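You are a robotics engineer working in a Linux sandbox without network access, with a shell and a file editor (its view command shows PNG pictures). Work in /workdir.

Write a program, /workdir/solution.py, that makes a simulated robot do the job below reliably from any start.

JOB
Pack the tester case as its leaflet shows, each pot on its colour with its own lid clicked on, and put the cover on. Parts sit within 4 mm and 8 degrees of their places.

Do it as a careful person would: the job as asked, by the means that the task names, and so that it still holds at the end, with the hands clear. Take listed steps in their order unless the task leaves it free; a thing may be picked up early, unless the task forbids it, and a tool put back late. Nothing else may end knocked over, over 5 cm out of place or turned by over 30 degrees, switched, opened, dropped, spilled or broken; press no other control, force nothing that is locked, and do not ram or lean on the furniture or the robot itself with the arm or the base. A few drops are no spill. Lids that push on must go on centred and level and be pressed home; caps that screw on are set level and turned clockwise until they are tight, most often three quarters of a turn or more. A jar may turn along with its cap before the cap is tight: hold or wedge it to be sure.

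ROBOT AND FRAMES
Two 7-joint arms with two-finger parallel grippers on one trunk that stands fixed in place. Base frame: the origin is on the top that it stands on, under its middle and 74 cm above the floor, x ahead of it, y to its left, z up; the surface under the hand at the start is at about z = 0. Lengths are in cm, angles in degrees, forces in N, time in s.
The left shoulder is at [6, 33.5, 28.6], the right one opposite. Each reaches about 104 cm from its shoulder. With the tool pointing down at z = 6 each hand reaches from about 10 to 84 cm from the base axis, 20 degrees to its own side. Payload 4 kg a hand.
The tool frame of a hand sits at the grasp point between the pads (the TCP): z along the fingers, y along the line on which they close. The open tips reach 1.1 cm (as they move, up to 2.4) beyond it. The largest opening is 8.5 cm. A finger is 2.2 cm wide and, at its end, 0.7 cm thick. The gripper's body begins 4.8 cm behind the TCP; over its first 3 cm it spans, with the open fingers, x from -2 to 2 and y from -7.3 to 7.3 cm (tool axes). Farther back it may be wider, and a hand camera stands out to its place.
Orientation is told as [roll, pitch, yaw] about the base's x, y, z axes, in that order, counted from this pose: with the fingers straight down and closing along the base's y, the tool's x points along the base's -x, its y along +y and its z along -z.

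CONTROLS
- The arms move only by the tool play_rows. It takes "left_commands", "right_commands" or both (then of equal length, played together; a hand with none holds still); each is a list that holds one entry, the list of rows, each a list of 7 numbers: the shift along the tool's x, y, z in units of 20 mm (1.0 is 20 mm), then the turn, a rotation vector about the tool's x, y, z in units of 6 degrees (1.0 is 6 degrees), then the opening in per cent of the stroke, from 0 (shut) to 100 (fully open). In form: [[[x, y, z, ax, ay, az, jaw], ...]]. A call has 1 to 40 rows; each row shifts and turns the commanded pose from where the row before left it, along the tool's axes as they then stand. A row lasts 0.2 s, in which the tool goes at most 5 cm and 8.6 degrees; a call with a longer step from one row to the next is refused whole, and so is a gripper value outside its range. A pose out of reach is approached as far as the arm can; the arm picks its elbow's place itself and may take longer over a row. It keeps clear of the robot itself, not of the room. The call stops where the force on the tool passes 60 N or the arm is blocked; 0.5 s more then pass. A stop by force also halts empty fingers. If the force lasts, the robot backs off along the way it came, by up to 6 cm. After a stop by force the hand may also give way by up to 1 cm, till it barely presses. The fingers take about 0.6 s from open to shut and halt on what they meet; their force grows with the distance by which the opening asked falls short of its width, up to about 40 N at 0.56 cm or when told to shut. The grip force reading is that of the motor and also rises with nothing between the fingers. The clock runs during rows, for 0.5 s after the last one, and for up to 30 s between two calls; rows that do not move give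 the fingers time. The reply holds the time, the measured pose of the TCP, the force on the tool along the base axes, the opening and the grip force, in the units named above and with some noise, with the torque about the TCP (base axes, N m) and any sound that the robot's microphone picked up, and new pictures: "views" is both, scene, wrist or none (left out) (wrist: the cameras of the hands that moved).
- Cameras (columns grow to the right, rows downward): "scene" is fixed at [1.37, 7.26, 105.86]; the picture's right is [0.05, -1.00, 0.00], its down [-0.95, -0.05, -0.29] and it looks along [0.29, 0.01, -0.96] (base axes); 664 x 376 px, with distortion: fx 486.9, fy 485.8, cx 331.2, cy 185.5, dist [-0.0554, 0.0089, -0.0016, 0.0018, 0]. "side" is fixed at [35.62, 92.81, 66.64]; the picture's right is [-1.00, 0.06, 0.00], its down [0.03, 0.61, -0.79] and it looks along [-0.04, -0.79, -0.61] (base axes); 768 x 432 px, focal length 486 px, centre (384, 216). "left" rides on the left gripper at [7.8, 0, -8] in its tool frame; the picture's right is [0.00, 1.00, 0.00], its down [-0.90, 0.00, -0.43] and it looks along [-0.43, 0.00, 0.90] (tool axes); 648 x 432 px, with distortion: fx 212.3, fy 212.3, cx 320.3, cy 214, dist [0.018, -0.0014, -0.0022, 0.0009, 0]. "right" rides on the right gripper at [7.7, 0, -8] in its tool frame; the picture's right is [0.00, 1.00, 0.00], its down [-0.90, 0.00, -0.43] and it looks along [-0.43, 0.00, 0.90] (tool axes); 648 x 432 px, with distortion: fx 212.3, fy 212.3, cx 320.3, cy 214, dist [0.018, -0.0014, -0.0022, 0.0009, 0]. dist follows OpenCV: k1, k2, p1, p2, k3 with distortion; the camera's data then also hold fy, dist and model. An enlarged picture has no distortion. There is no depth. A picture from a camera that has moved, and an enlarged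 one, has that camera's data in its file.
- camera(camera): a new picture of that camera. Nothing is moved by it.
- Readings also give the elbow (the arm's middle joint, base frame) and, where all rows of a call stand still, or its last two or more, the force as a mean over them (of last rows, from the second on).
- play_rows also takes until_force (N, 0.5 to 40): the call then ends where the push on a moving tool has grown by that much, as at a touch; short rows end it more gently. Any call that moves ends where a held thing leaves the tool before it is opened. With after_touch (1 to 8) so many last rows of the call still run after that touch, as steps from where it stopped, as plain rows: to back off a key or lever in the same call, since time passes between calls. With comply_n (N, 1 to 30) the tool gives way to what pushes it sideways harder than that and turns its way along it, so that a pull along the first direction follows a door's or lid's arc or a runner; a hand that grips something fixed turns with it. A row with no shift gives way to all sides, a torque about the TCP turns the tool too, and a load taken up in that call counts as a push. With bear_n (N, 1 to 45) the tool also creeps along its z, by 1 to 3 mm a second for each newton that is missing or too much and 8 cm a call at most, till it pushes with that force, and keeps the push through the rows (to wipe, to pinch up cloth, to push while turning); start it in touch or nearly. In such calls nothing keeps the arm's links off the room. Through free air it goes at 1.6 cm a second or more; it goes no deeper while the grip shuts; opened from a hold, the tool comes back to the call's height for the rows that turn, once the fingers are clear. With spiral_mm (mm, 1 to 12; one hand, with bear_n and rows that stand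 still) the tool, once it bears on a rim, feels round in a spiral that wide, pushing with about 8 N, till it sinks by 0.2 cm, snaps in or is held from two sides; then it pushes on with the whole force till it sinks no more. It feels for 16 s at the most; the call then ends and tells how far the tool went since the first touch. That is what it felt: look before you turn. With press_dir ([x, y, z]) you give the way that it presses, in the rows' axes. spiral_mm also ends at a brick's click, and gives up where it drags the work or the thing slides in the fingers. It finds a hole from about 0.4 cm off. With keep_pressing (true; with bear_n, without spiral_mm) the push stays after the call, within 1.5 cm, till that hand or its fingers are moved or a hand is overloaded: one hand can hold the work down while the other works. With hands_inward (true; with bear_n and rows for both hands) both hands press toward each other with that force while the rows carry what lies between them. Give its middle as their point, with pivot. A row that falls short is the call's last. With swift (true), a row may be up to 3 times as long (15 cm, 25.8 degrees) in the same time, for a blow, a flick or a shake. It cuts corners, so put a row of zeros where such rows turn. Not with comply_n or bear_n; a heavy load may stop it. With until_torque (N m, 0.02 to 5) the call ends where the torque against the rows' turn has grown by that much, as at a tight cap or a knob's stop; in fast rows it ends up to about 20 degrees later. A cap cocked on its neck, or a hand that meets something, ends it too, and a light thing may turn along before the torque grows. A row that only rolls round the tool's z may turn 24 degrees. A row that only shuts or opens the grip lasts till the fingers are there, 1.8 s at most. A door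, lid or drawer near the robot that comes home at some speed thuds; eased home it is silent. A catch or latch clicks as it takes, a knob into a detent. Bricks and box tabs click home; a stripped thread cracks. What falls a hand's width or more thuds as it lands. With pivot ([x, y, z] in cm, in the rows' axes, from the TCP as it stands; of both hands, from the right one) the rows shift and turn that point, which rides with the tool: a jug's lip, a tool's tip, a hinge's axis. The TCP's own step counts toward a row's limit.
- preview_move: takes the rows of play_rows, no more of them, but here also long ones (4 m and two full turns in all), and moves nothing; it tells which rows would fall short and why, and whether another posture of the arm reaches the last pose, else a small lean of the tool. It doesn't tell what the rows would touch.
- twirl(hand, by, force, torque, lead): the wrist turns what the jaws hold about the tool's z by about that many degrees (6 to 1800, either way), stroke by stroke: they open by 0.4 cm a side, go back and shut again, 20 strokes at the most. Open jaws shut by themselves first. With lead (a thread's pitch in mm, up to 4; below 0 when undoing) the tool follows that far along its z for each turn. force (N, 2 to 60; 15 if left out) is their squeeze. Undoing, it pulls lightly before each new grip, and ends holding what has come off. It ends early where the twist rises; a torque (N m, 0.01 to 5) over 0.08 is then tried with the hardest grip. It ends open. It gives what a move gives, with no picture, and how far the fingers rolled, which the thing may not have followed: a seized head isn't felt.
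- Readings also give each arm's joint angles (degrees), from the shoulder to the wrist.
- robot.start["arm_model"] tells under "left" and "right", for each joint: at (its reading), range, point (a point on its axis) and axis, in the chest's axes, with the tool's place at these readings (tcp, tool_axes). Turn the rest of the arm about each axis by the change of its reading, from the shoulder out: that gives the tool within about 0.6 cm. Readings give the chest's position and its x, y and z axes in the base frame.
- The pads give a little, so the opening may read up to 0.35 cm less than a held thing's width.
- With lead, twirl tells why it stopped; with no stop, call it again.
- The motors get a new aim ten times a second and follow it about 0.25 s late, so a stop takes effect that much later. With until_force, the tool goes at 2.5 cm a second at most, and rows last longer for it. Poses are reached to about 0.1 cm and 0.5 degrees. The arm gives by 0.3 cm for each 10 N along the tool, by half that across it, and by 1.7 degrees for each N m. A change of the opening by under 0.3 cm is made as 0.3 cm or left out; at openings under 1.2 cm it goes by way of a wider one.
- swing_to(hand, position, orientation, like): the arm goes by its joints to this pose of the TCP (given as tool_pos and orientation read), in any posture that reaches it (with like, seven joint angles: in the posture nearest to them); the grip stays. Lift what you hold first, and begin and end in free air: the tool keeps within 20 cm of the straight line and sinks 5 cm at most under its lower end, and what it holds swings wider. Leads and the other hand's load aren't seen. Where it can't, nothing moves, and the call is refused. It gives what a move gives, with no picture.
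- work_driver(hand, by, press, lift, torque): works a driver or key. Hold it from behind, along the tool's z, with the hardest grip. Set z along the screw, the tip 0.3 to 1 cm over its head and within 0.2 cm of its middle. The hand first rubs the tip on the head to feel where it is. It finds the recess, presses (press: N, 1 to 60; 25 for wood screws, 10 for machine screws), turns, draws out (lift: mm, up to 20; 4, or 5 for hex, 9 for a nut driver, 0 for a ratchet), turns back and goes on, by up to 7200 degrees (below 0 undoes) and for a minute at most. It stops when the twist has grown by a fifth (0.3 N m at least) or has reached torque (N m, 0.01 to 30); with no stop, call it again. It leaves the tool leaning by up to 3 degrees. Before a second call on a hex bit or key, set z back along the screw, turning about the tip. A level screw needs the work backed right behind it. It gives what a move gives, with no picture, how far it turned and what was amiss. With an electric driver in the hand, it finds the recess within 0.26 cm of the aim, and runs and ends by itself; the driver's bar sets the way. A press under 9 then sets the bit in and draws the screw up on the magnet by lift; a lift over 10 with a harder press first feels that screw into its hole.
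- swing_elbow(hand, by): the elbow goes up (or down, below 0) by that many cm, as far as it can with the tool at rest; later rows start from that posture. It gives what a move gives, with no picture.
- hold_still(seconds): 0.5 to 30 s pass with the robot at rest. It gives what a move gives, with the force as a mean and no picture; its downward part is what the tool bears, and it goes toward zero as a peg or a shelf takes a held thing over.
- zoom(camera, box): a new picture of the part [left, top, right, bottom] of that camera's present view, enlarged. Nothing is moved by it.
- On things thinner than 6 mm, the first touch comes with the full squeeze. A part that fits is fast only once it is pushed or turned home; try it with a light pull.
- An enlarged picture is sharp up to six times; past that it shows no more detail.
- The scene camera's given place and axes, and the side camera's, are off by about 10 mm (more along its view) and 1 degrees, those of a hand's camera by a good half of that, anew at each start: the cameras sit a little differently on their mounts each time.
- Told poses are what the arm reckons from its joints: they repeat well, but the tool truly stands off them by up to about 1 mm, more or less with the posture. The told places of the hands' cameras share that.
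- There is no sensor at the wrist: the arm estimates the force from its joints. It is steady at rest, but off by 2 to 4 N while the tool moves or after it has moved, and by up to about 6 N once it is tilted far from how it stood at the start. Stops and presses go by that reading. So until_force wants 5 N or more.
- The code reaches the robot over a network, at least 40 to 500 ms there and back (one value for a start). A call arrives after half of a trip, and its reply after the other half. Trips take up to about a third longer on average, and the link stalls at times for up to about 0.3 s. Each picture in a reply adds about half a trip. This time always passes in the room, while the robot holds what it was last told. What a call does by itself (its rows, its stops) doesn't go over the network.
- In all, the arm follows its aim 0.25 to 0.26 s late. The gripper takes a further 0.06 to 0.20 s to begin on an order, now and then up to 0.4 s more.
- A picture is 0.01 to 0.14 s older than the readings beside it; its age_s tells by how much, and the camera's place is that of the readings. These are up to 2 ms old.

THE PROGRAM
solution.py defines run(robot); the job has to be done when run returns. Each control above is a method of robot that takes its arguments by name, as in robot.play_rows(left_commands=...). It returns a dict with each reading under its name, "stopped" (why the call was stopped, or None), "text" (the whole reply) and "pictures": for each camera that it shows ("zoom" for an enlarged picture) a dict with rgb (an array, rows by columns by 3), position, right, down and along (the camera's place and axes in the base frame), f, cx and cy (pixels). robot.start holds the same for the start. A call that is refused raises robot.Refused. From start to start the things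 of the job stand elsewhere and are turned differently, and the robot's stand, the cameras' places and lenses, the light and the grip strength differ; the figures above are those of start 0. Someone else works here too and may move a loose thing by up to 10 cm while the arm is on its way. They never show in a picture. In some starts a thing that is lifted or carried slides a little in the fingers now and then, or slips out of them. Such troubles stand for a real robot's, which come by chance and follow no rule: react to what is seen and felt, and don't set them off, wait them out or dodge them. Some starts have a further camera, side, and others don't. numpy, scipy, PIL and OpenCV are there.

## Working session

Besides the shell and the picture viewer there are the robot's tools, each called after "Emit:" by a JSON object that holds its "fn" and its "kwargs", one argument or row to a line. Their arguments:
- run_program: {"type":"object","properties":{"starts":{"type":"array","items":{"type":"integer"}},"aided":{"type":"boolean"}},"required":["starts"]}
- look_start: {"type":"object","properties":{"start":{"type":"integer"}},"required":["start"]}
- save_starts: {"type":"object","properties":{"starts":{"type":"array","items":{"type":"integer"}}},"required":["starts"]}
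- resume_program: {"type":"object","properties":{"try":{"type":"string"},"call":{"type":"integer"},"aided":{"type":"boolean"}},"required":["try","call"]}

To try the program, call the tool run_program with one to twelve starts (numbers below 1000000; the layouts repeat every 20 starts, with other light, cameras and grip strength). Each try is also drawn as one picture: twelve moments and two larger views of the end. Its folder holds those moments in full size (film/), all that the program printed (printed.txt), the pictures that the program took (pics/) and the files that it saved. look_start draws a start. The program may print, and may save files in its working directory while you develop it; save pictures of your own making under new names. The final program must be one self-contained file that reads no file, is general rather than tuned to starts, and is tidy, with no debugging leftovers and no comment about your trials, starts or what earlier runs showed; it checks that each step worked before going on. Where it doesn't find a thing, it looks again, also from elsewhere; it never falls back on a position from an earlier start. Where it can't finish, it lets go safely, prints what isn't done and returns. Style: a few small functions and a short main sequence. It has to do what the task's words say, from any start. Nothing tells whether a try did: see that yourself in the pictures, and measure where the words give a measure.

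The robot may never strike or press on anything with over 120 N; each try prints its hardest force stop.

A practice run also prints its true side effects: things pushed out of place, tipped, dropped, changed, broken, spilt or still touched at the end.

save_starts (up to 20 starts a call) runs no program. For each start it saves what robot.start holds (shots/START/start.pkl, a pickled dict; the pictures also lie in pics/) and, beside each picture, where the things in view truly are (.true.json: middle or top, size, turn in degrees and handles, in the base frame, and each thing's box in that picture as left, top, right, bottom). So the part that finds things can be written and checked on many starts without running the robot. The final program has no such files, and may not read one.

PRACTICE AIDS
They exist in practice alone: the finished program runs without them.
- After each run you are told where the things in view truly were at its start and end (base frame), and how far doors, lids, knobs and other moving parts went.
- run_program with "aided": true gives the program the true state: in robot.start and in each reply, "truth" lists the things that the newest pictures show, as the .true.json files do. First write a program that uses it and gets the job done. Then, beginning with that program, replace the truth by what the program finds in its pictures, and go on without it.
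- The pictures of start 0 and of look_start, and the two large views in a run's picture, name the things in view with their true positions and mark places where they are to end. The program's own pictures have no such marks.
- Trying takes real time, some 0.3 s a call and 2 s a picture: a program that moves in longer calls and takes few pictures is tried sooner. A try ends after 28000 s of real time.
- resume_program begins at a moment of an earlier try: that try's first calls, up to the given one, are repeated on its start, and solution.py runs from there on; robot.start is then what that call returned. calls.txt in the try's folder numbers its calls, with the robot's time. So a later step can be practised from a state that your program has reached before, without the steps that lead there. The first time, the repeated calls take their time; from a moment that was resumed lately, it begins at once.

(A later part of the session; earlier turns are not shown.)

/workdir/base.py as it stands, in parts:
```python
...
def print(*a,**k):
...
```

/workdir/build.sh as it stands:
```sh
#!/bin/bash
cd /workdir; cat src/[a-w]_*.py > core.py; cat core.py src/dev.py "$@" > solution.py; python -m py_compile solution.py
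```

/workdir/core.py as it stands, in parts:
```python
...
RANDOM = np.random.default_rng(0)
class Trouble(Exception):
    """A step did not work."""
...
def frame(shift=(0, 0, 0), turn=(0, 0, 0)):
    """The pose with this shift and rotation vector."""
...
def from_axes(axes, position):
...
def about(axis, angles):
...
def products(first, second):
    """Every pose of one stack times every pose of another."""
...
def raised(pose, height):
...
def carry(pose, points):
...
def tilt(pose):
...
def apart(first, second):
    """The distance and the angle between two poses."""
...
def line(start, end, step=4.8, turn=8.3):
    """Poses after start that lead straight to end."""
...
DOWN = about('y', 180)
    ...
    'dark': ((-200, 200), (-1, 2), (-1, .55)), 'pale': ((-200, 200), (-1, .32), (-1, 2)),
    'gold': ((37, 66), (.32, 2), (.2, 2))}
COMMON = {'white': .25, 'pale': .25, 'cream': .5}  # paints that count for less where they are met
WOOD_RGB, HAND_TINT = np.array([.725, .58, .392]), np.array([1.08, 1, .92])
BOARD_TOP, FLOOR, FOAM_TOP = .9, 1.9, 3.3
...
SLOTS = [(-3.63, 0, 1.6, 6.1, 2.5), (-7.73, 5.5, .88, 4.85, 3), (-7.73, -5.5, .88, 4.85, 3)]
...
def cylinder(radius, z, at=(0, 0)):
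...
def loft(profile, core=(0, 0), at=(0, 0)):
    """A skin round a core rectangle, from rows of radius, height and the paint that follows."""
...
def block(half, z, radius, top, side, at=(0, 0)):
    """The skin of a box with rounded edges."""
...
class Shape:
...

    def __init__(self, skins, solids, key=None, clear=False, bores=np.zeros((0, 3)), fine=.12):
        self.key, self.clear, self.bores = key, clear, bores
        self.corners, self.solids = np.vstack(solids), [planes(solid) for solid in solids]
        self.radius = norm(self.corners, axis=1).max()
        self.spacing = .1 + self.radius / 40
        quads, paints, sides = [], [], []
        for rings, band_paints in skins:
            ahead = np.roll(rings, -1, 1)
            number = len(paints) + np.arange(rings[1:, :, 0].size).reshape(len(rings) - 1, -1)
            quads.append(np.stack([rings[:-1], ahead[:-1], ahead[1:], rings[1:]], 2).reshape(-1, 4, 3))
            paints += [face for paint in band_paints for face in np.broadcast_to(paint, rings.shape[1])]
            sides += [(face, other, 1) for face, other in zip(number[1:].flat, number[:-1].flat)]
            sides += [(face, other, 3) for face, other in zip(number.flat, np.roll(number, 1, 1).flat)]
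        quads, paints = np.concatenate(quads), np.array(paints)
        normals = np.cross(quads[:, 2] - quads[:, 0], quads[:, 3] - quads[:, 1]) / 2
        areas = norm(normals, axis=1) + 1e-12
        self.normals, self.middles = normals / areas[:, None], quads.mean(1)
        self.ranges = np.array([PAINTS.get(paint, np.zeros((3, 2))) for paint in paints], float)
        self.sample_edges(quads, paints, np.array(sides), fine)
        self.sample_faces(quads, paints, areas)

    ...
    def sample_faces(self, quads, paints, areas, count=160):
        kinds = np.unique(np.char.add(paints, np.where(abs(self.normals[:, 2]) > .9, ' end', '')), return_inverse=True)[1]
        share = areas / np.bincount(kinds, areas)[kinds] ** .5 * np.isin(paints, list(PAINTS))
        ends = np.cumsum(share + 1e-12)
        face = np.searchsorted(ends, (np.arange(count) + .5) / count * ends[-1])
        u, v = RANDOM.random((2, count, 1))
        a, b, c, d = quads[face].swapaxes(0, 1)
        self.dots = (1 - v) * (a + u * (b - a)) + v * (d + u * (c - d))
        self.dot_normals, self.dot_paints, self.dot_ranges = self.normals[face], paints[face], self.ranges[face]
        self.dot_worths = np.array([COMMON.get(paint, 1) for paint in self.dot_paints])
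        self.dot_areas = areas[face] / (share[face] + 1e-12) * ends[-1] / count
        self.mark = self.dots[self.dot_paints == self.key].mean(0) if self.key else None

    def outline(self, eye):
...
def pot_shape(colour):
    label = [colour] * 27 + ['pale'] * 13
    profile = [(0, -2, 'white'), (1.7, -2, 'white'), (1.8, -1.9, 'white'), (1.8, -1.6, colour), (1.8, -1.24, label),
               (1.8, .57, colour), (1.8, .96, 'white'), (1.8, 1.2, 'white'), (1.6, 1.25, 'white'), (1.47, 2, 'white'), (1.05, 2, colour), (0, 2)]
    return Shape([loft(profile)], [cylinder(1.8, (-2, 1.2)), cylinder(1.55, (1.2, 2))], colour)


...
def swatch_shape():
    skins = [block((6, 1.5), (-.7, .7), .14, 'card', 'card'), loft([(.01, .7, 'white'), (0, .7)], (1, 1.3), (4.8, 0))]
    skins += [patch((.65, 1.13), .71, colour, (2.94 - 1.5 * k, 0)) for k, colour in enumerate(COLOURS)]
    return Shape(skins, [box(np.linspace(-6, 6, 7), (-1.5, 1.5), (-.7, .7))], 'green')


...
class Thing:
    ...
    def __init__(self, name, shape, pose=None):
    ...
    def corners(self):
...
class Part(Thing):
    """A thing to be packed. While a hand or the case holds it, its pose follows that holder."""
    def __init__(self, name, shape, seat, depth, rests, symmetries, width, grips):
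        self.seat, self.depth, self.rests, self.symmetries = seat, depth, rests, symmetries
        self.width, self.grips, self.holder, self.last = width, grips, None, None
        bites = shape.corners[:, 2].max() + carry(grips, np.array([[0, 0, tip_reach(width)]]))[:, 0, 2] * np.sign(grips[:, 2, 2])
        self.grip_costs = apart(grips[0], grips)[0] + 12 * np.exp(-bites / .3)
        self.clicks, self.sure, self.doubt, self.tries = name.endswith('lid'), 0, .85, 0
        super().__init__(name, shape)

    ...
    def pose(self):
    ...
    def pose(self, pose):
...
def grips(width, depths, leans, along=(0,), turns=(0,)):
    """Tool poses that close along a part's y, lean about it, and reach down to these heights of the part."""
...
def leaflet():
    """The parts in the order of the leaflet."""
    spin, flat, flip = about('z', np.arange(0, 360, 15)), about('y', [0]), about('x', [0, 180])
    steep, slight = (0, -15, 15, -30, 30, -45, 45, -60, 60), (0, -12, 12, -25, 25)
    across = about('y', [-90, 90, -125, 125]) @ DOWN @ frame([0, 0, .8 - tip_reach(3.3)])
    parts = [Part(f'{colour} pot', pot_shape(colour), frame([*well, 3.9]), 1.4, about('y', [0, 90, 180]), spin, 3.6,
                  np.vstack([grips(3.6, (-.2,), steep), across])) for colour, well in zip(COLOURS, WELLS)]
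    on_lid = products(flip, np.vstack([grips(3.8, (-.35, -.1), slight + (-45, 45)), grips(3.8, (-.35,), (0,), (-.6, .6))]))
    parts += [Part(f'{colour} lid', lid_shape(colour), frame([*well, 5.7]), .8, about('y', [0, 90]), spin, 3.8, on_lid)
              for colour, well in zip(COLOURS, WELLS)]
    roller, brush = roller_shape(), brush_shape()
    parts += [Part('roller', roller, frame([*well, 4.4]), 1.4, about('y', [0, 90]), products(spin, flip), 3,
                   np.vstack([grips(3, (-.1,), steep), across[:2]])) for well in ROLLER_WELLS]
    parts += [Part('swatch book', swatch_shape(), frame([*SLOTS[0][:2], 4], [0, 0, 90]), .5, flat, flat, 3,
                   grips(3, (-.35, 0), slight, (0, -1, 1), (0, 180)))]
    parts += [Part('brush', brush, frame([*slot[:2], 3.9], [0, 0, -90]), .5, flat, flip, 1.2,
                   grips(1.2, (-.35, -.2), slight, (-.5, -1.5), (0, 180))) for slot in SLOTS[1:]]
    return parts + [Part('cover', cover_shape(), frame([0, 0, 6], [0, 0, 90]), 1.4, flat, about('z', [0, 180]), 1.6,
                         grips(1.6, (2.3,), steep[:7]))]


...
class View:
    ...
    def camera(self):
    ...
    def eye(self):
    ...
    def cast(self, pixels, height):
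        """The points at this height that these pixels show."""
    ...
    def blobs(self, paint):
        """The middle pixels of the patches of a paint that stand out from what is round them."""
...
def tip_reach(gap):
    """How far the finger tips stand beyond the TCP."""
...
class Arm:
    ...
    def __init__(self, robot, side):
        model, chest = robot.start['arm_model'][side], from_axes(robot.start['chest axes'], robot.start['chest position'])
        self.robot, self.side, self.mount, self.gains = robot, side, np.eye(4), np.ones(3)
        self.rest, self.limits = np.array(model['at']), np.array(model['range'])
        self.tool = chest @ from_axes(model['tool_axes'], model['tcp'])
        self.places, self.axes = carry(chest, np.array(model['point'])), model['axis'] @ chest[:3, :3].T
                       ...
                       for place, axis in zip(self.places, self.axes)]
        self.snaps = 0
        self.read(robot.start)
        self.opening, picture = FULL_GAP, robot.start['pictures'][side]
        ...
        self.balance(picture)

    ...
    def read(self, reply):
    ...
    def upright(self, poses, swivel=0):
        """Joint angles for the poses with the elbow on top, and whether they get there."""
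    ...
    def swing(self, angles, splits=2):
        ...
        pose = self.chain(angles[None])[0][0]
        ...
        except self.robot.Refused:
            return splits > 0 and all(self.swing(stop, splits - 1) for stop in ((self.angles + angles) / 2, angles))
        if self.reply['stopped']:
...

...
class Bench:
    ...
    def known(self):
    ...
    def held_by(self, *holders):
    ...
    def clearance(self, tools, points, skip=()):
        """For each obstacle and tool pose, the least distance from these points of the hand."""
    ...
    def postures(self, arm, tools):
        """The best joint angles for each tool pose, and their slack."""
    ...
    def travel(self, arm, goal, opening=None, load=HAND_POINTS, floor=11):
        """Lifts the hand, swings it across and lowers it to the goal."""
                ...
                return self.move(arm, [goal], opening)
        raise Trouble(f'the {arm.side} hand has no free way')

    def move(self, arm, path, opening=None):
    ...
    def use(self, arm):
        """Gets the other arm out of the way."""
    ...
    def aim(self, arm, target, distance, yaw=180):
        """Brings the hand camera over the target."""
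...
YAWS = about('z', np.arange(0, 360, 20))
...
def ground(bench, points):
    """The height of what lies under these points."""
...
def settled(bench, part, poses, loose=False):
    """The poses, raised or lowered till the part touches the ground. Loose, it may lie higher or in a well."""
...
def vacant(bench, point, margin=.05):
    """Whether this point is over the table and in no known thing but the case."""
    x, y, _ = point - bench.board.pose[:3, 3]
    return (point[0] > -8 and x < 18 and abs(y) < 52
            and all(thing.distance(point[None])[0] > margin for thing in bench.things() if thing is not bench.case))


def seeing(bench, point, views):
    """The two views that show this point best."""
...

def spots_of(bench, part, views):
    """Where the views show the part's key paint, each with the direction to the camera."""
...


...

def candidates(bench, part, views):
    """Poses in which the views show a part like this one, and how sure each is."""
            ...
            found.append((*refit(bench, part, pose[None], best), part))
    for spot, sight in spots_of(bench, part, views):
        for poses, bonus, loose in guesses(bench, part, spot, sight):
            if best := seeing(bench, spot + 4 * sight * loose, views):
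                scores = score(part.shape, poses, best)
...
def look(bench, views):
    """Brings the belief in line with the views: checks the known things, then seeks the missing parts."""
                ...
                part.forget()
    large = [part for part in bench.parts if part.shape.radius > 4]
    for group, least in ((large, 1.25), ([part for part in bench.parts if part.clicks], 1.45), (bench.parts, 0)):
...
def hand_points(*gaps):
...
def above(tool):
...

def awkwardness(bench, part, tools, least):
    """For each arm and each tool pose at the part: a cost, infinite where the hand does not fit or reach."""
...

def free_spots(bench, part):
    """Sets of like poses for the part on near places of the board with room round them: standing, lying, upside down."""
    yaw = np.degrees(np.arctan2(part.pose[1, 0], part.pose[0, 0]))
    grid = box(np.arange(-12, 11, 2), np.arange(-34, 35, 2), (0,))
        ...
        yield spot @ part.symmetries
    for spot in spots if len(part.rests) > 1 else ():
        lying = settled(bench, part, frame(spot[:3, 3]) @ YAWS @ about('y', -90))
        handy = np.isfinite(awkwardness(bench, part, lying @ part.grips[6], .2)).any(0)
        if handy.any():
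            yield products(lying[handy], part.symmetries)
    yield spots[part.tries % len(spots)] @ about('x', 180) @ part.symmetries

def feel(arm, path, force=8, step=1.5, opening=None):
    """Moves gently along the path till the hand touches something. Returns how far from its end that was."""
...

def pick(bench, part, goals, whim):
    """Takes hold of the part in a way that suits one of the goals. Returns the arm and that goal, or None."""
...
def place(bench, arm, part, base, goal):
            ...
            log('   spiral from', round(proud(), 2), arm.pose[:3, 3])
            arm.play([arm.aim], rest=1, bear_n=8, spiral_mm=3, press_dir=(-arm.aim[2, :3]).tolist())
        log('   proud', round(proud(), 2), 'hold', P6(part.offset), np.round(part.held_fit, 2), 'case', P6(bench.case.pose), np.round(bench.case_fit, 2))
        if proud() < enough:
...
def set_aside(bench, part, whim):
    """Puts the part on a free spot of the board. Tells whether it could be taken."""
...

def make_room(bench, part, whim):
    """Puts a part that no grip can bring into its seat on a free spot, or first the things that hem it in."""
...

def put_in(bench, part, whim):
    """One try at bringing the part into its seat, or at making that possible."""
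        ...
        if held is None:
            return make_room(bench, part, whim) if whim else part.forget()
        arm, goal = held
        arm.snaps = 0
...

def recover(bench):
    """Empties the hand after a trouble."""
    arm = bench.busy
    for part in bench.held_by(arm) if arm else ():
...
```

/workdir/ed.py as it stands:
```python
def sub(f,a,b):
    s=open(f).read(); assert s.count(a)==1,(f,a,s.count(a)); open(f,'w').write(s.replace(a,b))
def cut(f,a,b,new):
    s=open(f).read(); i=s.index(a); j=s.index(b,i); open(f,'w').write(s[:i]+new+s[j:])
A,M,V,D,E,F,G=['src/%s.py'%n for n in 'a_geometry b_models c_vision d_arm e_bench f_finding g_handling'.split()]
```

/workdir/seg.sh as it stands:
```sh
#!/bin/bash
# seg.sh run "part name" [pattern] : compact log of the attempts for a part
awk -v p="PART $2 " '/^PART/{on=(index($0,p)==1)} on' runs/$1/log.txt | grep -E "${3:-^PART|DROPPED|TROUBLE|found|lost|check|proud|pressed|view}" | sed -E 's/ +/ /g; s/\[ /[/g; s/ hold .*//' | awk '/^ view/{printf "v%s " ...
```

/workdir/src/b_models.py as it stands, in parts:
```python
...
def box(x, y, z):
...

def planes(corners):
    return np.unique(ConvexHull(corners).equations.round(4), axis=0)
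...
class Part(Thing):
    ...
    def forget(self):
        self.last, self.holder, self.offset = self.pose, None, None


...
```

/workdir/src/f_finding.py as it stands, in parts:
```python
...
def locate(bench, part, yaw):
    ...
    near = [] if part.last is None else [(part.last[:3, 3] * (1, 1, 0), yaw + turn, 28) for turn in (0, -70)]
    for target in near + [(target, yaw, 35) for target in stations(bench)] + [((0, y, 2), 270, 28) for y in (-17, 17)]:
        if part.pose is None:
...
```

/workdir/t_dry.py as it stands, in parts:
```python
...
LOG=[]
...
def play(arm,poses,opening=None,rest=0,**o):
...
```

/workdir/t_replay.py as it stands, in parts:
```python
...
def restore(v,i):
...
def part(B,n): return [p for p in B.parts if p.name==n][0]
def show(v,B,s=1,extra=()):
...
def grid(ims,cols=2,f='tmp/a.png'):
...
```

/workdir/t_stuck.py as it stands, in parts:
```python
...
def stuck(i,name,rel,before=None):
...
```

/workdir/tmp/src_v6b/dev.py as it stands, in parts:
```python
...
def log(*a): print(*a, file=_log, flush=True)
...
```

```bash
cd /workdir && for r in runs/020_* runs/018_*; do echo "$r $(./seg.sh ${r#runs/} brush 'proud|spiral|check' | awk '/proud/{printf "| p%s ",$2} /spiral/{printf "SPIRAL "} /check/{printf "%s %s %s ",$5,$6,$7}')"; done; for r in runs/020_*; do echo "$r $(./seg.sh ${r#runs/} 'swatch book' 'proud|spiral|check' | awk '/proud/{printf "| p%s ",$2} /spiral/{printf "SPIRAL "} /check/{printf "%s %s %s ",$6,$7,$8}')"; done; ./seg.sh 020_start45 brush "play|proud|sight|check" | sed -n '6,14p'
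```

```text
runs/020_start43 | p-0.15 | p-0.08 [-7.72 5.5 3.72 | p0.06 [-7.72 -5.49 3.9 0.76 [6.77 8.2 0.98 [6.81 2.79 0.97 [6.86 -2.51 0.87 [1.38 8.21 0.89 [1.44 2.83 0.86 [1.46 -2.55 [6.73 -8.23 4.56 [1.34 -8.19 4.62 0.99 [-3.58 -0.05 [-7.85 5.55 3.8 [-7.83 -5.64 3.88 
runs/020_start44 | p-0.13 [-7.73 5.3 3.9 | p0.18 [-7.66 -5.55 3.98 0.89 [6.82 8.16 0.97 [6.78 2.8 0.97 [6.71 -2.52 0.88 [1.39 8.14 0.9 [1.43 2.73 0.88 [1.43 -2.54 [6.79 -8.31 4.47 [1.43 -8.28 4.49 0.99 [-3.59 0.02 [-7.6 5.35 3.68 [-7.71 -5.52 3.81 
runs/020_start45 | p-0.06 [-7.72 5.35 3.79 | p0.24 [-7.74 -5.56 3.92 0.91 [6.84 8.25 0.96 [6.78 2.76 0.98 [6.81 -2.55 0.79 [1.45 8.17 0.91 [1.41 2.82 0.82 [1.42 -2.56 [6.78 -8.23 4.47 [1.34 -8.25 4.45 0.98 [-3.58 -0.03 [-7.85 5.37 3.84 [-7.72 -5.59 3.79 
runs/020_start47 | p0.04 [-7.74 5.42 3.79 | p0.1 [-7.72 -5.63 3.79 0.9 [6.84 8.2 0.97 [6.78 2.83 0.98 [6.8 -2.55 0.91 [1.39 8.21 0.9 [1.41 2.84 0.8 [1.43 -2.54 [6.78 -8.29 4.39 [1.38 -8.32 4.39 0.98 [-3.59 -0.02 [-7.85 5.45 3.85 [-7.73 -5.59 3.81 
runs/020_start48 | p-0.08 [-7.7 5.57 3.67 | p0.22 [-7.71 -5.48 3.95 0.9 [6.82 8.17 0.97 [6.78 2.79 0.88 [6.76 -2.58 0.85 [1.49 8.23 0.94 [1.37 2.78 0.97 [1.45 -2.51 [6.78 -8.26 4.41 [1.41 -8.27 4.42 0.99 [-3.66 -0.02 [-7.72 5.34 3.92 [-7.74 -5.56 3.79 
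runs/020_start49 
runs/020_start50 | p-0.08 [-7.65 5.5 3.71 | p0.23 [-7.71 -5.47 3.62 0.81 [6.78 8.14 0.98 [6.79 2.77 0.92 [6.78 -2.56 0.9 [1.36 8.21 0.96 [1.42 2.8 0.9 [1.42 -2.56 [6.79 -8.28 4.44 [1.41 -8.28 4.43 0.99 [-3.6 0. [-7.67 5.48 3.81 [-7.72 -5.52 3.81 
runs/020_start51 | p-0.21 [-7.7 5.46 3.69 | p0.15 [-7.75 -5.55 3.89 0.79 [6.77 8.25 0.98 [6.79 2.75 0.95 [6.79 -2.58 0.92 [1.41 8.22 0.86 [1.39 2.77 0.92 [1.44 -2.58 [6.82 -8.28 4.38 [1.41 -8.31 4.4 0.99 [-3.72 0.04 [-7.85 5.59 3.62 [-7.81 -5.54 3.75 
runs/020_start52 | p-0.27 | p0.01 [-7.67 5.52 3.69 | p0.04 [-7.8 -5.47 3.88 0.86 [6.86 8.26 0.94 [6.76 2.8 0.98 [6.8 -2.56 0.9 [1.43 8.23 0.88 [1.41 2.83 0.96 [1.44 -2.57 [6.77 -8.25 4.43 [1.45 -8.33 4.47 0.98 [-3.61 -0.02 [-7.65 5.42 4.01 [-7.79 -5.47 3.82 
runs/020_start53 
runs/020_start54 
runs/020_start55 | p-0.11 [-7.76 5.5 3.69 | p-0.07 [-7.69 -5.53 3.52 0.8 [6.77 8.16 0.97 [6.78 2.7 0.95 [6.8 -2.62 0.8 [1.43 8.17 0.84 [1.45 2.79 0.92 [1.43 -2.56 [6.8 -8.28 4.41 [1.38 -8.31 4.43 0.98 [-3.61 0.01 [-7.86 5.47 3.65 [-7.73 -5.65 3.81 
runs/018_start28 | p-0.13 [-7.7 5.47 3.75 | p0.16 [-7.77 -5.45 3.97 0.77 [6.79 8.16 0.97 [6.81 2.8 0.97 [6.77 -2.56 0.82 [1.37 8.18 0.8 [1.43 2.77 0.95 [1.44 -2.57 [6.8 -8.29 4.4 [1.38 -8.31 4.42 0.98 [-3.66 0. [-7.77 5.27 3.82 [-7.75 -5.47 3.8 
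runs/018_start29 | p-0.18 [-7.69 5.58 3.68 | p-0.01 [-7.76 -5.53 3.74 0.83 [6.77 8.13 0.97 [6.81 2.72 0.98 [6.8 -2.56 0.86 [1.42 8.13 0.94 [1.39 2.78 0.88 [1.47 -2.54 [6.8 -8.28 4.39 [1.42 -8.33 4.42 0.98 [-3.68 0.05 [-7.71 5.48 3.82 [-7.78 -5.42 3.8 
runs/018_start30 | p-0.12 [-7.68 5.49 3.68 | p-0.16 [-7.64 -5.49 3.65 0.85 [6.81 8.11 0.95 [6.83 2.8 0.98 [6.77 -2.6 0.86 [1.4 8.12 0.9 [1.44 2.78 0.89 [1.43 -2.57 [6.79 -8.22 4.51 [1.44 -8.2 4.5 0.98 [-3.65 0.01 [-7.78 5.41 3.72 [-7.69 -5.58 3.83 
runs/018_start36 
runs/018_start58 | p-0.07 [-7.72 5.54 3.79 | p0.25 [-7.75 -5.43 4.22 | p0.22 [-7.69 -5.45 4.01 0.79 [6.77 8.17 0.95 [6.79 2.75 0.98 [6.8 -2.62 0.8 [1.39 8.13 0.9 [1.28 2.8 0.94 [1.45 -2.56 [6.79 -8.26 4.48 [1.41 -8.27 4.51 0.99 [-3.61 0.05 [-7.88 5.53 3.63 [-7.76 -5.5 3.78 
runs/018_start59 | p0.04 [-7.67 5.59 3.87 | p0.18 [-7.7 -5.61 3.91 0.69 [6.81 8.12 0.96 [6.79 2.79 0.95 [6.78 -2.56 0.86 [1.42 8.19 0.95 [1.42 2.85 0.83 [1.39 -2.56 [6.8 -8.27 4.41 [1.36 -8.28 4.38 0.98 [-3.62 -0.03 [-7.8 5.4 3.84 [-7.7 -5.59 3.79 
runs/020_start43 | p0.06 SPIRAL | p-0.08 [-3.58 0. 3.84 
runs/020_start44 | p-0.04 [-3.6 0.02 4.02 
runs/020_start45 | p0.01 [-3.56 -0.05 3.98 
runs/020_start47 | p-0.03 [-3.6 -0.04 3.97 
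runs/020_start48 | p-0.01 | p0.02 [-3.66 -0.02 4. 
runs/020_start49 
runs/020_start50 | p-0.02 [-3.6 -0.02 3.99 
runs/020_start51 SPIRAL | p-0.15 [-3.7 0.09 3.93 
runs/020_start52 | p-0.04 [-3.63 -0.04 3.95 
runs/020_start53 
runs/020_start54 
runs/020_start55 | p0.01 [-3.61 0.01 4.05 
 [399] 957.7 play_ l n=2 [24.13, 21.04, 10.82] [0.4, -12.1, 89.6] F [0.6, 0.0, 2.1] gap 1.2 
 sight [-0.05 0.02 0.14] [0. -1. 0.] [0.89 61.41 0.74] 
 [402] 962.1 play_ l n=3 {'until_force': 8} [24.14, 21.04, 7.85] [0.8, -11.5, 90.1] F [-0.8, -1.0, 4.0] gap 1.2 
 sight [0.01 -0.01 -0.01] [0. -0. 0.] [0.95 61.72 0.71] 
 [405] 966.8 play_ l n=10 {'until_force': 6} [24.06, 20.99, 6.52] [0.5, -10.8, 90.6] F [0.1, -0.6, 3.2] gap 1.2 stopped in row 10 (left hand
 proud -0.06
 [406] 968.1 play_ l n=1 [24.07, 20.96, 6.51] [0.7, -11.3, 90.6] F [1.5, -1.4, 2.5] gap 1.68 
 [407] 969.8 play_ l n=4 [24.13, 20.29, 15.45] [0.7, -11.6, 90.6] F [0.1, -0.6, 0.6] gap 1.68 
 check brush 1.51 0.9 [-7.72 5.35 3.79 -127.59 126.86 -0.65] [-7.73 5.5 3.9 ] [0.84 20.17 1. ]
```

```bash
cd /workdir && export OMP_NUM_THREADS=1 OPENBLAS_NUM_THREADS=1 && python - <<'E'
from ed import *
# --- models
sub(M,"""    'gold': ((37, 66), (.32, 2), (.2, 2))}""","""    'gold': ((37, 66), (.32, 2), (.2, 2)), 'paper': ((-200, 200), (-1, .32), (.8, 3))}""")
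sub(M,"COMMON = {'white': .25, 'pale': .25, 'cream': .5}","COMMON = {'white': .25, 'pale': .25, 'cream': .5, 'paper': .5}")
sub(M,"""    def __init__(self, skins, solids, key=None, clear=False, bores=np.zeros((0, 3)), fine=.12):
        self.key, self.clear, self.bores = key, clear, bores
""","""    def __init__(self, skins, solids, *keys, clear=False, bores=np.zeros((0, 3)), fine=.12):
        self.keys, self.clear, self.bores = keys, clear, bores
""")
sub(M,"""        self.mark = self.dots[self.dot_paints == self.key].mean(0) if self.key else None
""","""        self.marks = {key: self.dots[self.dot_paints == key].mean(0) for key in self.keys}
""")
sub(M,"cylinder(1.55, (1.2, 2))], colour)","cylinder(1.55, (-2, 2))], colour)")
sub(M,"""    skins = [block((6, 1.5), (-.7, .7), .14, 'card', 'card'), loft([(.01, .7, 'white'), (0, .7)], (1, 1.3), (4.8, 0))]
""","""    skins = [block((6, 1.5), (-.7, .7), .14, 'card', 'card'), loft([(.01, .7, 'white'), (0, .7)], (1, 1.3), (4.8, 0)),
             loft([(0, -.7, 'paper'), (.01, -.7)], (5.9, 1.4))]
""")
sub(M,"(-1.5, 1.5), (-.7, .7))], 'green')","(-1.5, 1.5), (-.7, .7))], 'green', 'paper')")
cut(M,"    parts += [Part('swatch book'","    return parts + [Part('cover'","""    on_back = about('x', 180) @ products(about('z', [0, 180]), np.vstack([grips(3, (-.35,), (0,)), grips(3, (-.35,), (50,), (4,))]))
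    parts += [Part('swatch book', swatch_shape(), frame([*SLOTS[0][:2], 4], [0, 0, 90]), .5, about('x', [0, 180, 90, -90]), flat, 3,
                   np.vstack([grips(3, (-.35, 0), slight, (0, -1, 1), (0, 180)), on_back]))]
    parts += [Part('brush', brush, frame([*slot[:2], 3.9], [0, 0, -90]), .5, about('x', [0, 90]), flip, 1.2,
                   grips(1.2, (-.35, -.2), slight, (-.5, -1.5), (0, 180))) for slot in SLOTS[1:]]
""")
sub(M,"""        self.clicks, self.sure,""","""        self.large, self.clicks = shape.radius > 4, name.endswith('lid')
        self.sure,""")
sub(M,"self.doubt, self.tries = name.endswith('lid'), 0, .85, 0","self.doubt, self.tries = 0, .85, 0")
# --- finding
cut(F,"    return (point[0] > -8","            and all(","    return (point[0] > -8 and x < 18 and -59 < y < 56\n")
cut(F,"def spots_of","def candidates",'''def spots_of(bench, part, key, views):
    """Where the views show a key paint of the part, each with the direction to the camera."""
    shape, spots = part.shape, []
    height = (shape.corners[:, 2].max() + abs(shape.marks[key][2])) / 2 - shape.corners[:, 2].min()
    for view in views:
        pixels = view.blobs(key)
        pixels = pixels[norm((view.cast(pixels, FLOOR) - (bench.case.pose @ part.seat)[:3, 3])[:, :2], axis=1) > 1.5]
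        for spot in view.cast(pixels, ground(bench, view.cast(pixels, height + 2))[:, None] + height):
            if all(norm(spot - other) > 1.2 for other, _ in spots) and (part.tries or seeing(bench, spot, [view])):
                spots.append((spot, (view.eye - spot) / norm(view.eye - spot)))
    return spots


def guesses(bench, part, key, spot, sight):
    """Sets of poses at the spot: one for each way that the part rests and, after a mishap, some any way up."""
    mark = frame(-part.shape.marks[key])
    for rest in part.rests[:1 if part.large and not part.tries else None] if vacant(bench, spot) else ():
        places = frame(spot + RANDOM.normal(0, .6, (12 * len(YAWS), 3))) @ np.tile(YAWS, (12, 1, 1))
        rolls = part.symmetries[RANDOM.integers(len(part.symmetries), size=len(places))]
        yield settled(bench, part, places @ rest @ rolls @ mark), .2 * np.allclose(rest, np.eye(4)), False
    for _ in range(3 if part.tries and not part.large and vacant(bench, spot + 4 * sight) else 0):
        places = spot + RANDOM.normal(0, .4, (2000, 3)) + RANDOM.uniform(-1, 4, (2000, 1)) * sight
        turns = Rotation.from_quat(RANDOM.normal(size=(2000, 4))).as_rotvec(degrees=True)
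        yield settled(bench, part, frame(places, turns) @ mark, True), 0, True


''')
sub(F,"""    for spot, sight in spots_of(bench, part, views):
        for poses, bonus, loose in guesses(bench, part, spot, sight):
""","""    spots = [(key, *spot) for key in part.shape.keys[:part.tries + 1] for spot in spots_of(bench, part, key, views)]
    for key, spot, sight in spots:
        for poses, bonus, loose in guesses(bench, part, key, spot, sight):
""")
sub(F,"part for part in bench.parts if part.shape.radius > 4]","part for part in bench.parts if part.large]")
E
./build.sh; cat > t_flip.py <<'E'
from t_replay import *
import core
L=open('runs/020_start49/log.txt').read().split('\n')
ns=[int(l.split()[1]) for l in L if l.startswith('  view') and 'swatch' in l][1:]
ims=[]
for n in ns[::2]:
    vs=[V('020_start49',n),V('020_start49',n+1)]
    if norm(vs[0].eye[:2]-(53.5,52))>28: continue
    B=restore(vs[0],49); p=part(B,'swatch book'); p.tries=1; p.doubt=1.
    for q in B.parts: q.sure=1.5
    t=time.time(); look(B,vs); print(n,'%.1fs'%(time.time()-t),None if p.pose is None else ('%.2f'%p.sure,p.pose[:3,3],tilt(p.pose).round(),p.pose[:2,0]),[np.round(s[0],1) for s in spots_of(B,p,'paper',vs) if norm(s[0][:2]-(53.5,52))<7])
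    if len(ims)<4: ims.append(show(vs[1],B))
    if n>150: break
grid(ims)
E
python t_flip.py
```

```text
100 9.6s ('1.30', array([53.57, 51.48,  1.55]), np.float64(175.0), array([-0.,  1.])) [array([57.1, 54.9,  1.4]), array([53.6, 49.4,  1.4]), array([60. , 50.8,  1.4]), array([53.4, 50.6,  1.4])]
102 5.2s ('1.05', array([53.61, 51.55,  1.76]), np.float64(178.0), array([-0., -1.])) [array([53.4, 49.1,  2.3])]
112 5.7s ('1.26', array([53.62, 52.1 ,  1.78]), np.float64(177.0), array([-0.01, -1.  ])) [array([56.6, 51.1,  1.4]), array([53.7, 50.1,  2.3])]
118 8.1s ('1.19', array([53.64, 51.6 ,  1.65]), np.float64(179.0), array([0., 1.])) [array([53.5, 49.1,  2.3])]
120 4.3s ('1.26', array([53.69, 51.96,  1.44]), np.float64(174.0), array([-0., -1.])) [array([53.4, 49.1,  2.3]), array([53.4, 50.6,  2.3])]
130 8.4s None [array([53.6, 50.3,  2.3]), array([56.8, 51.4,  1.4]), array([58.1, 56.1,  1.4])]
136 5.3s ('1.37', array([53.64, 51.92,  1.61]), np.float64(179.0), array([-0.,  1.])) [array([53.6, 49.8,  1.4]), array([53.6, 51.2,  1.4])]
138 4.9s ('1.45', array([53.59, 51.94,  1.7 ]), np.float64(179.0), array([-0.,  1.])) [array([57.1, 53.9,  1.4]), array([57. , 55.9,  1.4]), array([53.5, 49.2,  1.4]), array([60.3, 52.3,  1.4]), array([57.4, 57.5,  1.4]), array([56.2, 50.6,  1.4]), array([53.3, 50.6,  1.4])]
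148 7.5s ('1.22', array([53.62, 51.58,  1.59]), np.float64(179.0), array([-0., -1.])) [array([56.8, 50.7,  1.4]), array([53.6, 52.2,  2.3]), array([58.1, 54.6,  1.4]), array([59.6, 55.1,  1.4])]
154 6.1s ('1.35', array([53.65, 51.95,  1.81]), np.float64(175.0), array([-0.,  1.])) [array([57. , 55. ,  1.4]), array([53.6, 49.2,  1.4]), array([60.4, 51.7,  1.4]), array([56.2, 50.6,  1.4]), array([53.4, 50.5,  1.4])]
```

```bash
cd /workdir && export OMP_NUM_THREADS=1 OPENBLAS_NUM_THREADS=1 && python - <<'E'
from ed import *
cut(G,"def awkwardness","def plan",'''def awkwardness(bench, part, tools, least, opening=None, skip=()):
    """For each arm and each tool pose at the part: a cost, infinite where the hand does not fit or reach."""
    costs, lean = np.full((2, len(tools)), np.inf), 180 - tilt(tools)
    usable, opening = np.flatnonzero(lean < 65), part.width if opening is None else opening
    gaps = bench.clearance(tools[usable], hand_points(opening, opening + .5), [part, *skip])
    usable, gaps = usable[gaps.min(0) > least], gaps[:, gaps.min(0) > least]
    crowding = 3 * (np.exp(-gaps[:2] / .08).sum(0) + np.exp(-gaps[2:] / .35).sum(0))
    for arm, row in zip(bench.arms, costs if len(usable) else ()):
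        slack = bench.postures(arm, np.concatenate([tools[usable], above(tools[usable])]))[1].reshape(2, -1).min(0)
        stretch = norm(tools[usable, :3, 3] - arm.places[1], axis=1) / 30
        row[usable] = np.where(slack > 0, lean[usable] / 25 + crowding + stretch + 2 * np.exp(-slack / 1.5), np.inf)
        for goal in arm.setbacks:
            distance, angle = apart(goal, tools)
            row += 3 * (distance < 12) * (angle < 20)
    return costs


''')
sub(V if False else D,"        self.snaps = 0\n","        self.snaps, self.setbacks = 0, []\n")
sub(E,"""        raise Trouble(f'the {arm.side} hand has no free way')""","""        arm.setbacks.append(goal)
        raise Trouble(f'the {arm.side} hand has no free way')""")
cut(G,"    for spot in spots if len(part.rests) > 1","    yield spots[part.tries",'''    for spot in spots if len(part.rests) > 1 else ():
        yield from halfway_over(bench, part, frame(spot[:3, 3]) @ YAWS)
''')
sub(G,'''def free_spots(bench, part):
    """Sets of like poses for the part on near places of the board with room round them: standing, lying, upside down."""
''','''def halfway_over(bench, part, upright):
    """Poses on the way from upside down to these: a round part lies on its side, a long one leans past its tipping point."""
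    if part.large:
        room = bench.clearance(raised(upright, 1), part.shape.corners, [part]).min(0)
        turned = settled(bench, part, products(upright[room > .9], frame([[4, 0, 0], [-4, 0, 0]], [[0, 75, 0], [0, -75, 0]])))
    else:
        turned = settled(bench, part, upright @ about('y', -90))
        turned = turned[np.isfinite(awkwardness(bench, part, turned @ part.grips[6], .2)).any(0)]
    if len(turned):
        yield products(turned, part.symmetries)


def free_spots(bench, part):
    """Sets of like poses for the part on near places of the board with room round them: upright, halfway over, upside down."""
''')
cut(G,"def make_room","def put_in",'''def drag(bench, part):
    """Draws a part toward free room under the tips of the shut fingers."""
    shifts, body = frame(cylinder(3, (0,))), np.vstack([part.corners(), carry(part.pose, part.shape.dots)])
    crowding = sum(np.exp(-bench.clearance(frame(shifts[:, :3, 3] * share + (0, 0, .3)), body, [part])).sum(0) for share in (.3, 1))
    column = part.pose[:3, 3] + np.outer(np.arange(0, 7, .1), (0, 0, 1))
    turns = products(about('z', np.arange(0, 360, 30)), about('y', [0, -20, 20]))
    tools = frame(column[np.argmax(part.distance(column) > 0)]) @ turns @ DOWN @ frame([0, 0, -tip_reach(0)])
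    costs = awkwardness(bench, part, products(shifts, tools), 0, 0).reshape(2, len(shifts), -1)
    costs += awkwardness(bench, part, tools, 0, 0)[:, None] + (8 * crowding + RANDOM.random(len(shifts)))[:, None]
    if not np.isfinite(costs.min()):
        raise Trouble('the fingers cannot get at it')
    side, way, choice = np.unravel_index(costs.argmin(), costs.shape)
    arm, tool = bench.arms[side], tools[choice]
    bench.use(arm)
    bench.travel(arm, raised(tool, 7), opening=0)
    feel(arm, [raised(tool, 1), *line(raised(tool, 1), raised(tool, -1.2), .3)], 6)
    arm.play(line(arm.aim, shifts[way] @ arm.aim, .5), bear_n=8, press_dir=(-arm.aim[2, :3]).tolist())
    bench.move(arm, [raised(arm.pose, 8)])


def make_room(bench, part, whim):
    """Helps a part that no grip can bring into its seat: moves it to a free spot, or what hems it in, or drags it out."""
    if set_aside(bench, part, whim) or part.pose is None:
        return
    lids = [lid for lid in bench.held_by(bench.case) if lid.clicks]
    gaps = {other: other.distance(part.corners()).min() for other in bench.known()
            if other is not part and all(apart(lid.pose, other.pose)[0] > 2 for lid in lids)}
    alone = awkwardness(bench, part, products(part.pose @ part.symmetries, part.grips), .08, skip=gaps)
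    for other in sorted(gaps, key=lambda other: (other.holder is bench.case, gaps[other])):
        loose = other.holder is None
        if np.isfinite(alone.min()) and part.tries % 3 and gaps[other] < (7 if loose else 2.5):
            if other.pose is not None and set_aside(bench, other, whim):
                if loose or part.pose is None or set_aside(bench, part, whim):
                    return
    if part.pose is not None:
        drag(bench, part)


''')
sub(G,"""            return make_room(bench, part, whim) if whim else part.forget()
""","""            if whim:
                make_room(bench, part, whim)
            return part.forget()
""")
sub(M,"""        self.last, self.holder, self.offset = self.pose, None, None
""","""        if self.offset is not None:
            self.last, self.holder, self.offset = self.pose, None, None
""")
sub(G,"""            arm.play([arm.aim], rest=1, bear_n=8, spiral_mm=3, press_dir=(-arm.aim[2, :3]).tolist())
""","""            bear(arm, [arm.aim] * 2, spiral_mm=3)
        elif part.depth < .6 and base is bench.case:
            bear(arm, frame(np.outer((.2, .2, -.2, -.2, 0), part.pose[:3, 0])) @ arm.aim)
""")
sub(G,"""    arm.play(line(arm.aim, shifts[way] @ arm.aim, .5), bear_n=8, press_dir=(-arm.aim[2, :3]).tolist())
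""","""    bear(arm, line(arm.aim, shifts[way] @ arm.aim, .5))
""")
sub(G,'''def pick(bench''','''def bear(arm, path, **options):
    """Moves along the path with a light push downward."""
    arm.play(path, bear_n=8, press_dir=(-arm.aim[2, :3]).tolist(), **options)


def pick(bench''')
sub(F,"[((0, y, 2), 270, 28) for y in (-17, 17)]:","[((0, y, 2), 270, 28) for y in (-17, 17)] + margins:")
sub(F,"""    for target in near + [""","""    margins = [(target, yaw, 30) for target in carry(bench.board.pose, box((0,), (-48, 46), (2,)))]
    for target in near + [""")
E
./build.sh; sed -n '/^def locate/,$p' src/f_finding.py; cat t_stuck.py; cat t_dry.py
```

```text
def locate(bench, part, yaw):
    """Looks for a part whose place is not known: where it was last, then everywhere."""
    near = [] if part.last is None else [(part.last[:3, 3] * (1, 1, 0), yaw + turn, 28) for turn in (0, -70)]
    margins = [(target, yaw, 30) for target in carry(bench.board.pose, box((0,), (-48, 46), (2,)))]
    for target in near + [(target, yaw, 35) for target in stations(bench)] + [((0, y, 2), 270, 28) for y in (-17, 17)] + margins:
        if part.pose is None:
            look(bench, survey(bench, *target))
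    if part.pose is None:
        raise Trouble('it is not to be seen')
from t_dry import *
core.TRIES=6
def stuck(i,name,rel,before=None):
    B,F=scene(i,0); LOG.clear(); p=part(B,name); k=B.parts.index(p); CUR[0]=p; t0=time.time()
    for q in B.parts[:k]: q.pose=B.case.pose@q.seat; q.pass_to(B.case)
    p.pose=settled(B,p,(B.case.pose@rel)[None])[0]; p.tries=1
    try:
        B.aim(B.arms[1],(30,-10,0),30); B.aim(B.arms[0],p.pose[:3,3],28)
        ok=pack(B,B.parts[:k+1])
    except Trouble as e: ok=str(e)
    print(i,name,ok,'tries',p.tries,'%.0fs'%(time.time()-t0),*[l for l in LOG if "ASIDE" not in l][:12],flush=True)
_place=core.place
def place(B,arm,p,base,goal): _place(B,arm,p,base,goal); LOG.append(f"[{p.name}>{base.name} t{tilt(p.pose):.0f} l{180-tilt(arm.pose):.0f} {arm.side[0]}]")
core.place=place
if __name__=='__main__':
  for i in map(int,sys.argv[1:]):
    stuck(i,'green lid',frame([4.1,5.5,0],[180,0,0]))
    stuck(i,'red lid',frame([4.1,.1,0]))
    stuck(i,'purple lid',frame([-6,3,0],[180,0,0]))
    stuck(i,'purple lid',frame([3,-18,0],[180,0,0]))
# dry run of the whole sequence with true poses and no pictures; argv: shuffle(0/1) layouts...
from t_replay import *
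from t_find import tname
import core, types
LOG=[]
core.log=lambda *a:None; core.P6=P6; core.TAG=['']; core.SKIP=[]; core.JOG=lambda *a:0
def scene(i,shuffle):
    F=Fake(i); B=F.B=Bench(F); T=truth(i)
    tt={t['name']:t for t in T}
    sw=[t for t in T if 'brush' in t['name']]
    B.case.pose=frame((np.round((CASE(i)[:3,3]-(1.65,.35,0))/5)*5+(1.65,.35,0))*(1,1,0)); B.board.pose=B.room.pose=B.case.pose@frame([5.5,0,0])
    used=[]
    for p in B.parts:
        tt=[t for t in T if tname(t['name'])==p.name and t not in used]
        if tt: used.append(tt[0]); p.pose=tpose(tt[0])@about('y',90*(tt[0]['tilt']>60))
    for p in B.parts:
        if p.pose is None: p.pose=settled(B,p,B.board.pose[None]@frame([5,-20,0]))[0]; p.pose=next(free_spots(B,p))[0]
    if shuffle:
        R=np.random.default_rng(shuffle*100+i)
        for p in B.parts:
            for k in range(30):
                a=R.random()*7; q=nudge(p.pose,np.r_[R.uniform(3,10)*np.array([np.cos(a),np.sin(a)]),0,0,0,R.uniform(-40,40)]); q=settled(B,p,q[None])[0]
                g=B.clearance(q[None],np.vstack([p.shape.corners,p.shape.dots]),[p,B.board,B.fixed[0]]).min()
                if g>1.5 and q[0,3]>-3 and abs(q[1,3]-B.board.pose[1,3])<43: p.pose=q; break
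    return B,F
import glob
def CASE(i):
    d=[d for d in NEW+DIRS if d.endswith('start%d'%i)][0]
    return pickle.load(open(d+'/scene.pkl','rb'))['case'] if os.path.exists(d+'/scene.pkl') else MOUNTS[d]['case']
def flook(B,views):
    for p in B.parts:
        if p.pose is None and p.last is not None: p.pose=p.last
core.look=flook; Arm.view=lambda *a:None
def fsight(B,arm,p,views): p.held_fit=0
core.sight=fsight; Bench.fit_case=lambda *a:1; Bench.case_fit=0; core.check=lambda *a:None
_play=Arm.play
def play(arm,poses,opening=None,rest=0,**o):
    if o.get('until_force')==6: poses=[raised(poses[-1],.35)]
    _play(arm,poses,opening,rest,**o); arm.snaps=1
    arm.gap=max(arm.opening,CUR[0].width) if arm.opening==0 else arm.opening
Arm.play=play
_read=Arm.read
def read(arm,r):
    g=getattr(arm,'gap',None); _read(arm,r)
    if g is not None: arm.gap=g
Arm.read=read
CUR=[None]
_pick=core.pick
def pick(B,p,*a): CUR[0]=p; return _pick(B,p,*a)
core.pick=pick
_det=Bench.detour
def det(s,arm,ends,*l):
    t=time.time(); r=_det(s,arm,ends,*l); LOG.append(f"{CUR[0] and CUR[0].name[:8]}:{arm.side[0]}{len(r) if r else 'FAIL'}/{time.time()-t:.0f}s"); return r
Bench.detour=det
_aside=core.set_aside
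def aside(B,p,w): r=_aside(B,p,w); LOG.append(f'ASIDE({p.name},{r})'); return r
core.set_aside=aside
if __name__=='__main__':
  sh=int(sys.argv[1])
  for i in map(int,sys.argv[2:]):
    B,F=scene(i,sh); LOG.clear(); t0=time.time(); CUR[0]=B.parts[0]
    left,right=B.arms
    try:
        B.aim(left,(30,12,0),44)
        for arm in (right,left):
            circle_case(B,arm)
            for target in stations(B):
                if (target[1]>-3)==(arm is left) and not survey(B,target): LOG.append('NOSURVEY')
        for p in B.parts:
            if p.name=='cover': survey(B,B.case.pose[:3,3]+(0,0,FOAM_TOP),distance=25)
            q=p.pose[:3,3].copy()
            if not pack(B,B.parts[:B.parts.index(p)+1]): LOG.append(f'NOTDONE {p.name} {q}'); p.pose=B.case.pose@p.seat; p.pass_to(B.case)
        B.use(None)
    except Trouble as e: LOG.append('TROUBLE '+str(e))
    print(i,'%.0fs'%(time.time()-t0),'swings',F.swings,*LOG,flush=True)
```

```bash
cd /workdir && export OMP_NUM_THREADS=1 OPENBLAS_NUM_THREADS=1 && python - <<'E'
from ed import *
sub(G,"""            recover(bench)
        part.tries""","""            recover(bench)
            part.forget()
        part.tries""")
E
./build.sh; cat > t_stuck2.py <<'E'
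from t_stuck import *
core.TRIES=8
_bear=core.bear
def bear(arm,path,**o):
    d=(path[-1]-arm.pose)[:3,3]*(1,1,0); _bear(arm,path,**o)
    if norm(d)>2: p=DR[0]; p.pose=settled(BB[0],p,(frame(d)@p.pose)[None])[0]; LOG.append(f'DRAG{d[:2].round(1)} l{180-tilt(arm.pose):.0f}')
core.bear=bear
DR=[None]; BB=[None]; _drag=core.drag
def drag(B,p): DR[0]=p; BB[0]=B; _drag(B,p)
core.drag=drag
def flook(B,views):
    for p in B.parts:
        if p.pose is None and p.last is not None:
            p.pose=p.last
            if p.large and 60<tilt(p.pose)<85:
                y=p.pose[:3,1]; p.pose=settled(B,p,from_axes([np.cross(y,(0,0,1)),y,(0,0,1)],p.pose[:3,3]+4*p.pose[:3,2]*(-1,-1,0))[None])[0]
core.look=flook
for i in map(int,sys.argv[1:]):
    stuck(i,'swatch book',frame([21.7,36.7,0],[0,0,90])@about('x',180))
    stuck(i,'swatch book',frame([14,18,0],[0,0,30])@about('x',180))
    stuck(i,'swatch book',frame([-3.6,13.8,0],[0,0,0])@about('x',180))
    stuck(i,'red lid',frame([14,-57.2,0]))
    stuck(i,'red lid',frame([14,-58.1,0],[180,0,0]))
    stuck(i,'red pot',frame([20.5,-20,0]))
E
(python t_stuck2.py 9 14 > tmp/o1.txt 2>&1 & python t_stuck2.py 0 11 > tmp/o2.txt 2>&1; wait); cat tmp/o1.txt tmp/o2.txt | cut -c1-330
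```

```text
9 swatch book True tries 4 13s DRAG[-3.  0.] l0 swatch b:l3/0s [swatch book>board t75 l55 l] [swatch book>case t0 l0 l]
9 swatch book True tries 6 32s [cover>board t0 l0 l] [brush>board t0 l0 l] [swatch book>board t180 l0 l] swatch b:l3/0s [swatch book>board t75 l55 r] swatch b:l3/0s [swatch book>case t0 l0 l]
9 swatch book True tries 6 36s DRAG[2.8 1.1] l20 [cover>board t0 l0 l] [swatch book>board t180 l0 r] swatch b:l3/0s swatch b:l4/0s [swatch book>board t75 l55 l] [swatch book>case t0 l0 r]
9 red lid the left hand cannot get there tries 1 0s
9 red lid the left hand cannot get there tries 1 0s
9 red pot True tries 2 2s [red pot>case t0 l0 l]
14 swatch book True tries 4 13s DRAG[-3.  0.] l0 swatch b:l3/0s [swatch book>board t75 l55 l] [swatch book>case t0 l0 l]
14 swatch book True tries 6 44s [brush>board t0 l0 l] [brush>board t0 l12 l] DRAG[-1.1  2.8] l0 swatch b:r3/0s [swatch book>board t75 l55 r] [swatch book>case t0 l0 r]
14 swatch book True tries 4 14s DRAG[-2.1  2.1] l20 swatch b:l3/0s [swatch book>board t75 l55 l] [swatch book>case t0 l0 r]
14 red lid the left hand cannot get there tries 1 0s
14 red lid the left hand cannot get there tries 1 0s
14 red pot True tries 2 2s [red pot>case t0 l0 l]
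0 swatch book True tries 4 13s DRAG[-3.  0.] l0 swatch b:l4/0s [swatch book>board t75 l55 l] [swatch book>case t0 l0 l]
0 swatch book True tries 7 45s [brush>board t0 l0 l] [cover>board t0 l15 l] DRAG[-2.1  2.1] l0 [swatch book>board t180 l0 l] swatch b:l3/0s [swatch book>board t75 l55 r] [swatch book>case t0 l0 r]
0 swatch book True tries 6 32s DRAG[2.8 1.1] l20 [cover>board t0 l15 l] [swatch book>board t180 l0 r] [swatch book>board t75 l55 r] [swatch book>case t0 l0 r]
0 red lid the left hand cannot get there tries 1 0s
0 red lid the left hand cannot get there tries 1 0s
0 red pot True tries 2 2s [red pot>case t0 l0 l]
11 swatch book True tries 4 13s DRAG[-3.  0.] l0 swatch b:l5/0s [swatch book>board t75 l55 l] [swatch book>case t0 l0 l]
11 swatch book True tries 6 38s [cover>board t0 l15 l] [brush>board t0 l0 l] DRAG[-2.1  2.1] l0 swatch b:r3/0s [swatch book>board t75 l55 r] swatch b:r3/0s [swatch book>case t0 l0 l]
11 swatch book False tries 8 63s DRAG[2.8 1.1] l20 DRAG[-3.  0.] l20 DRAG[3. 0.] l20 [cover>board t0 l15 l] [swatch book>board t180 l0 r] DRAG[0. 3.] l0 [swatch book>board t180 l0 r]
11 red lid the left hand cannot get there tries 1 0s
11 red lid the left hand cannot get there tries 1 0s
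11 red pot True tries 2 2s [red pot>case t0 l15 l]
```

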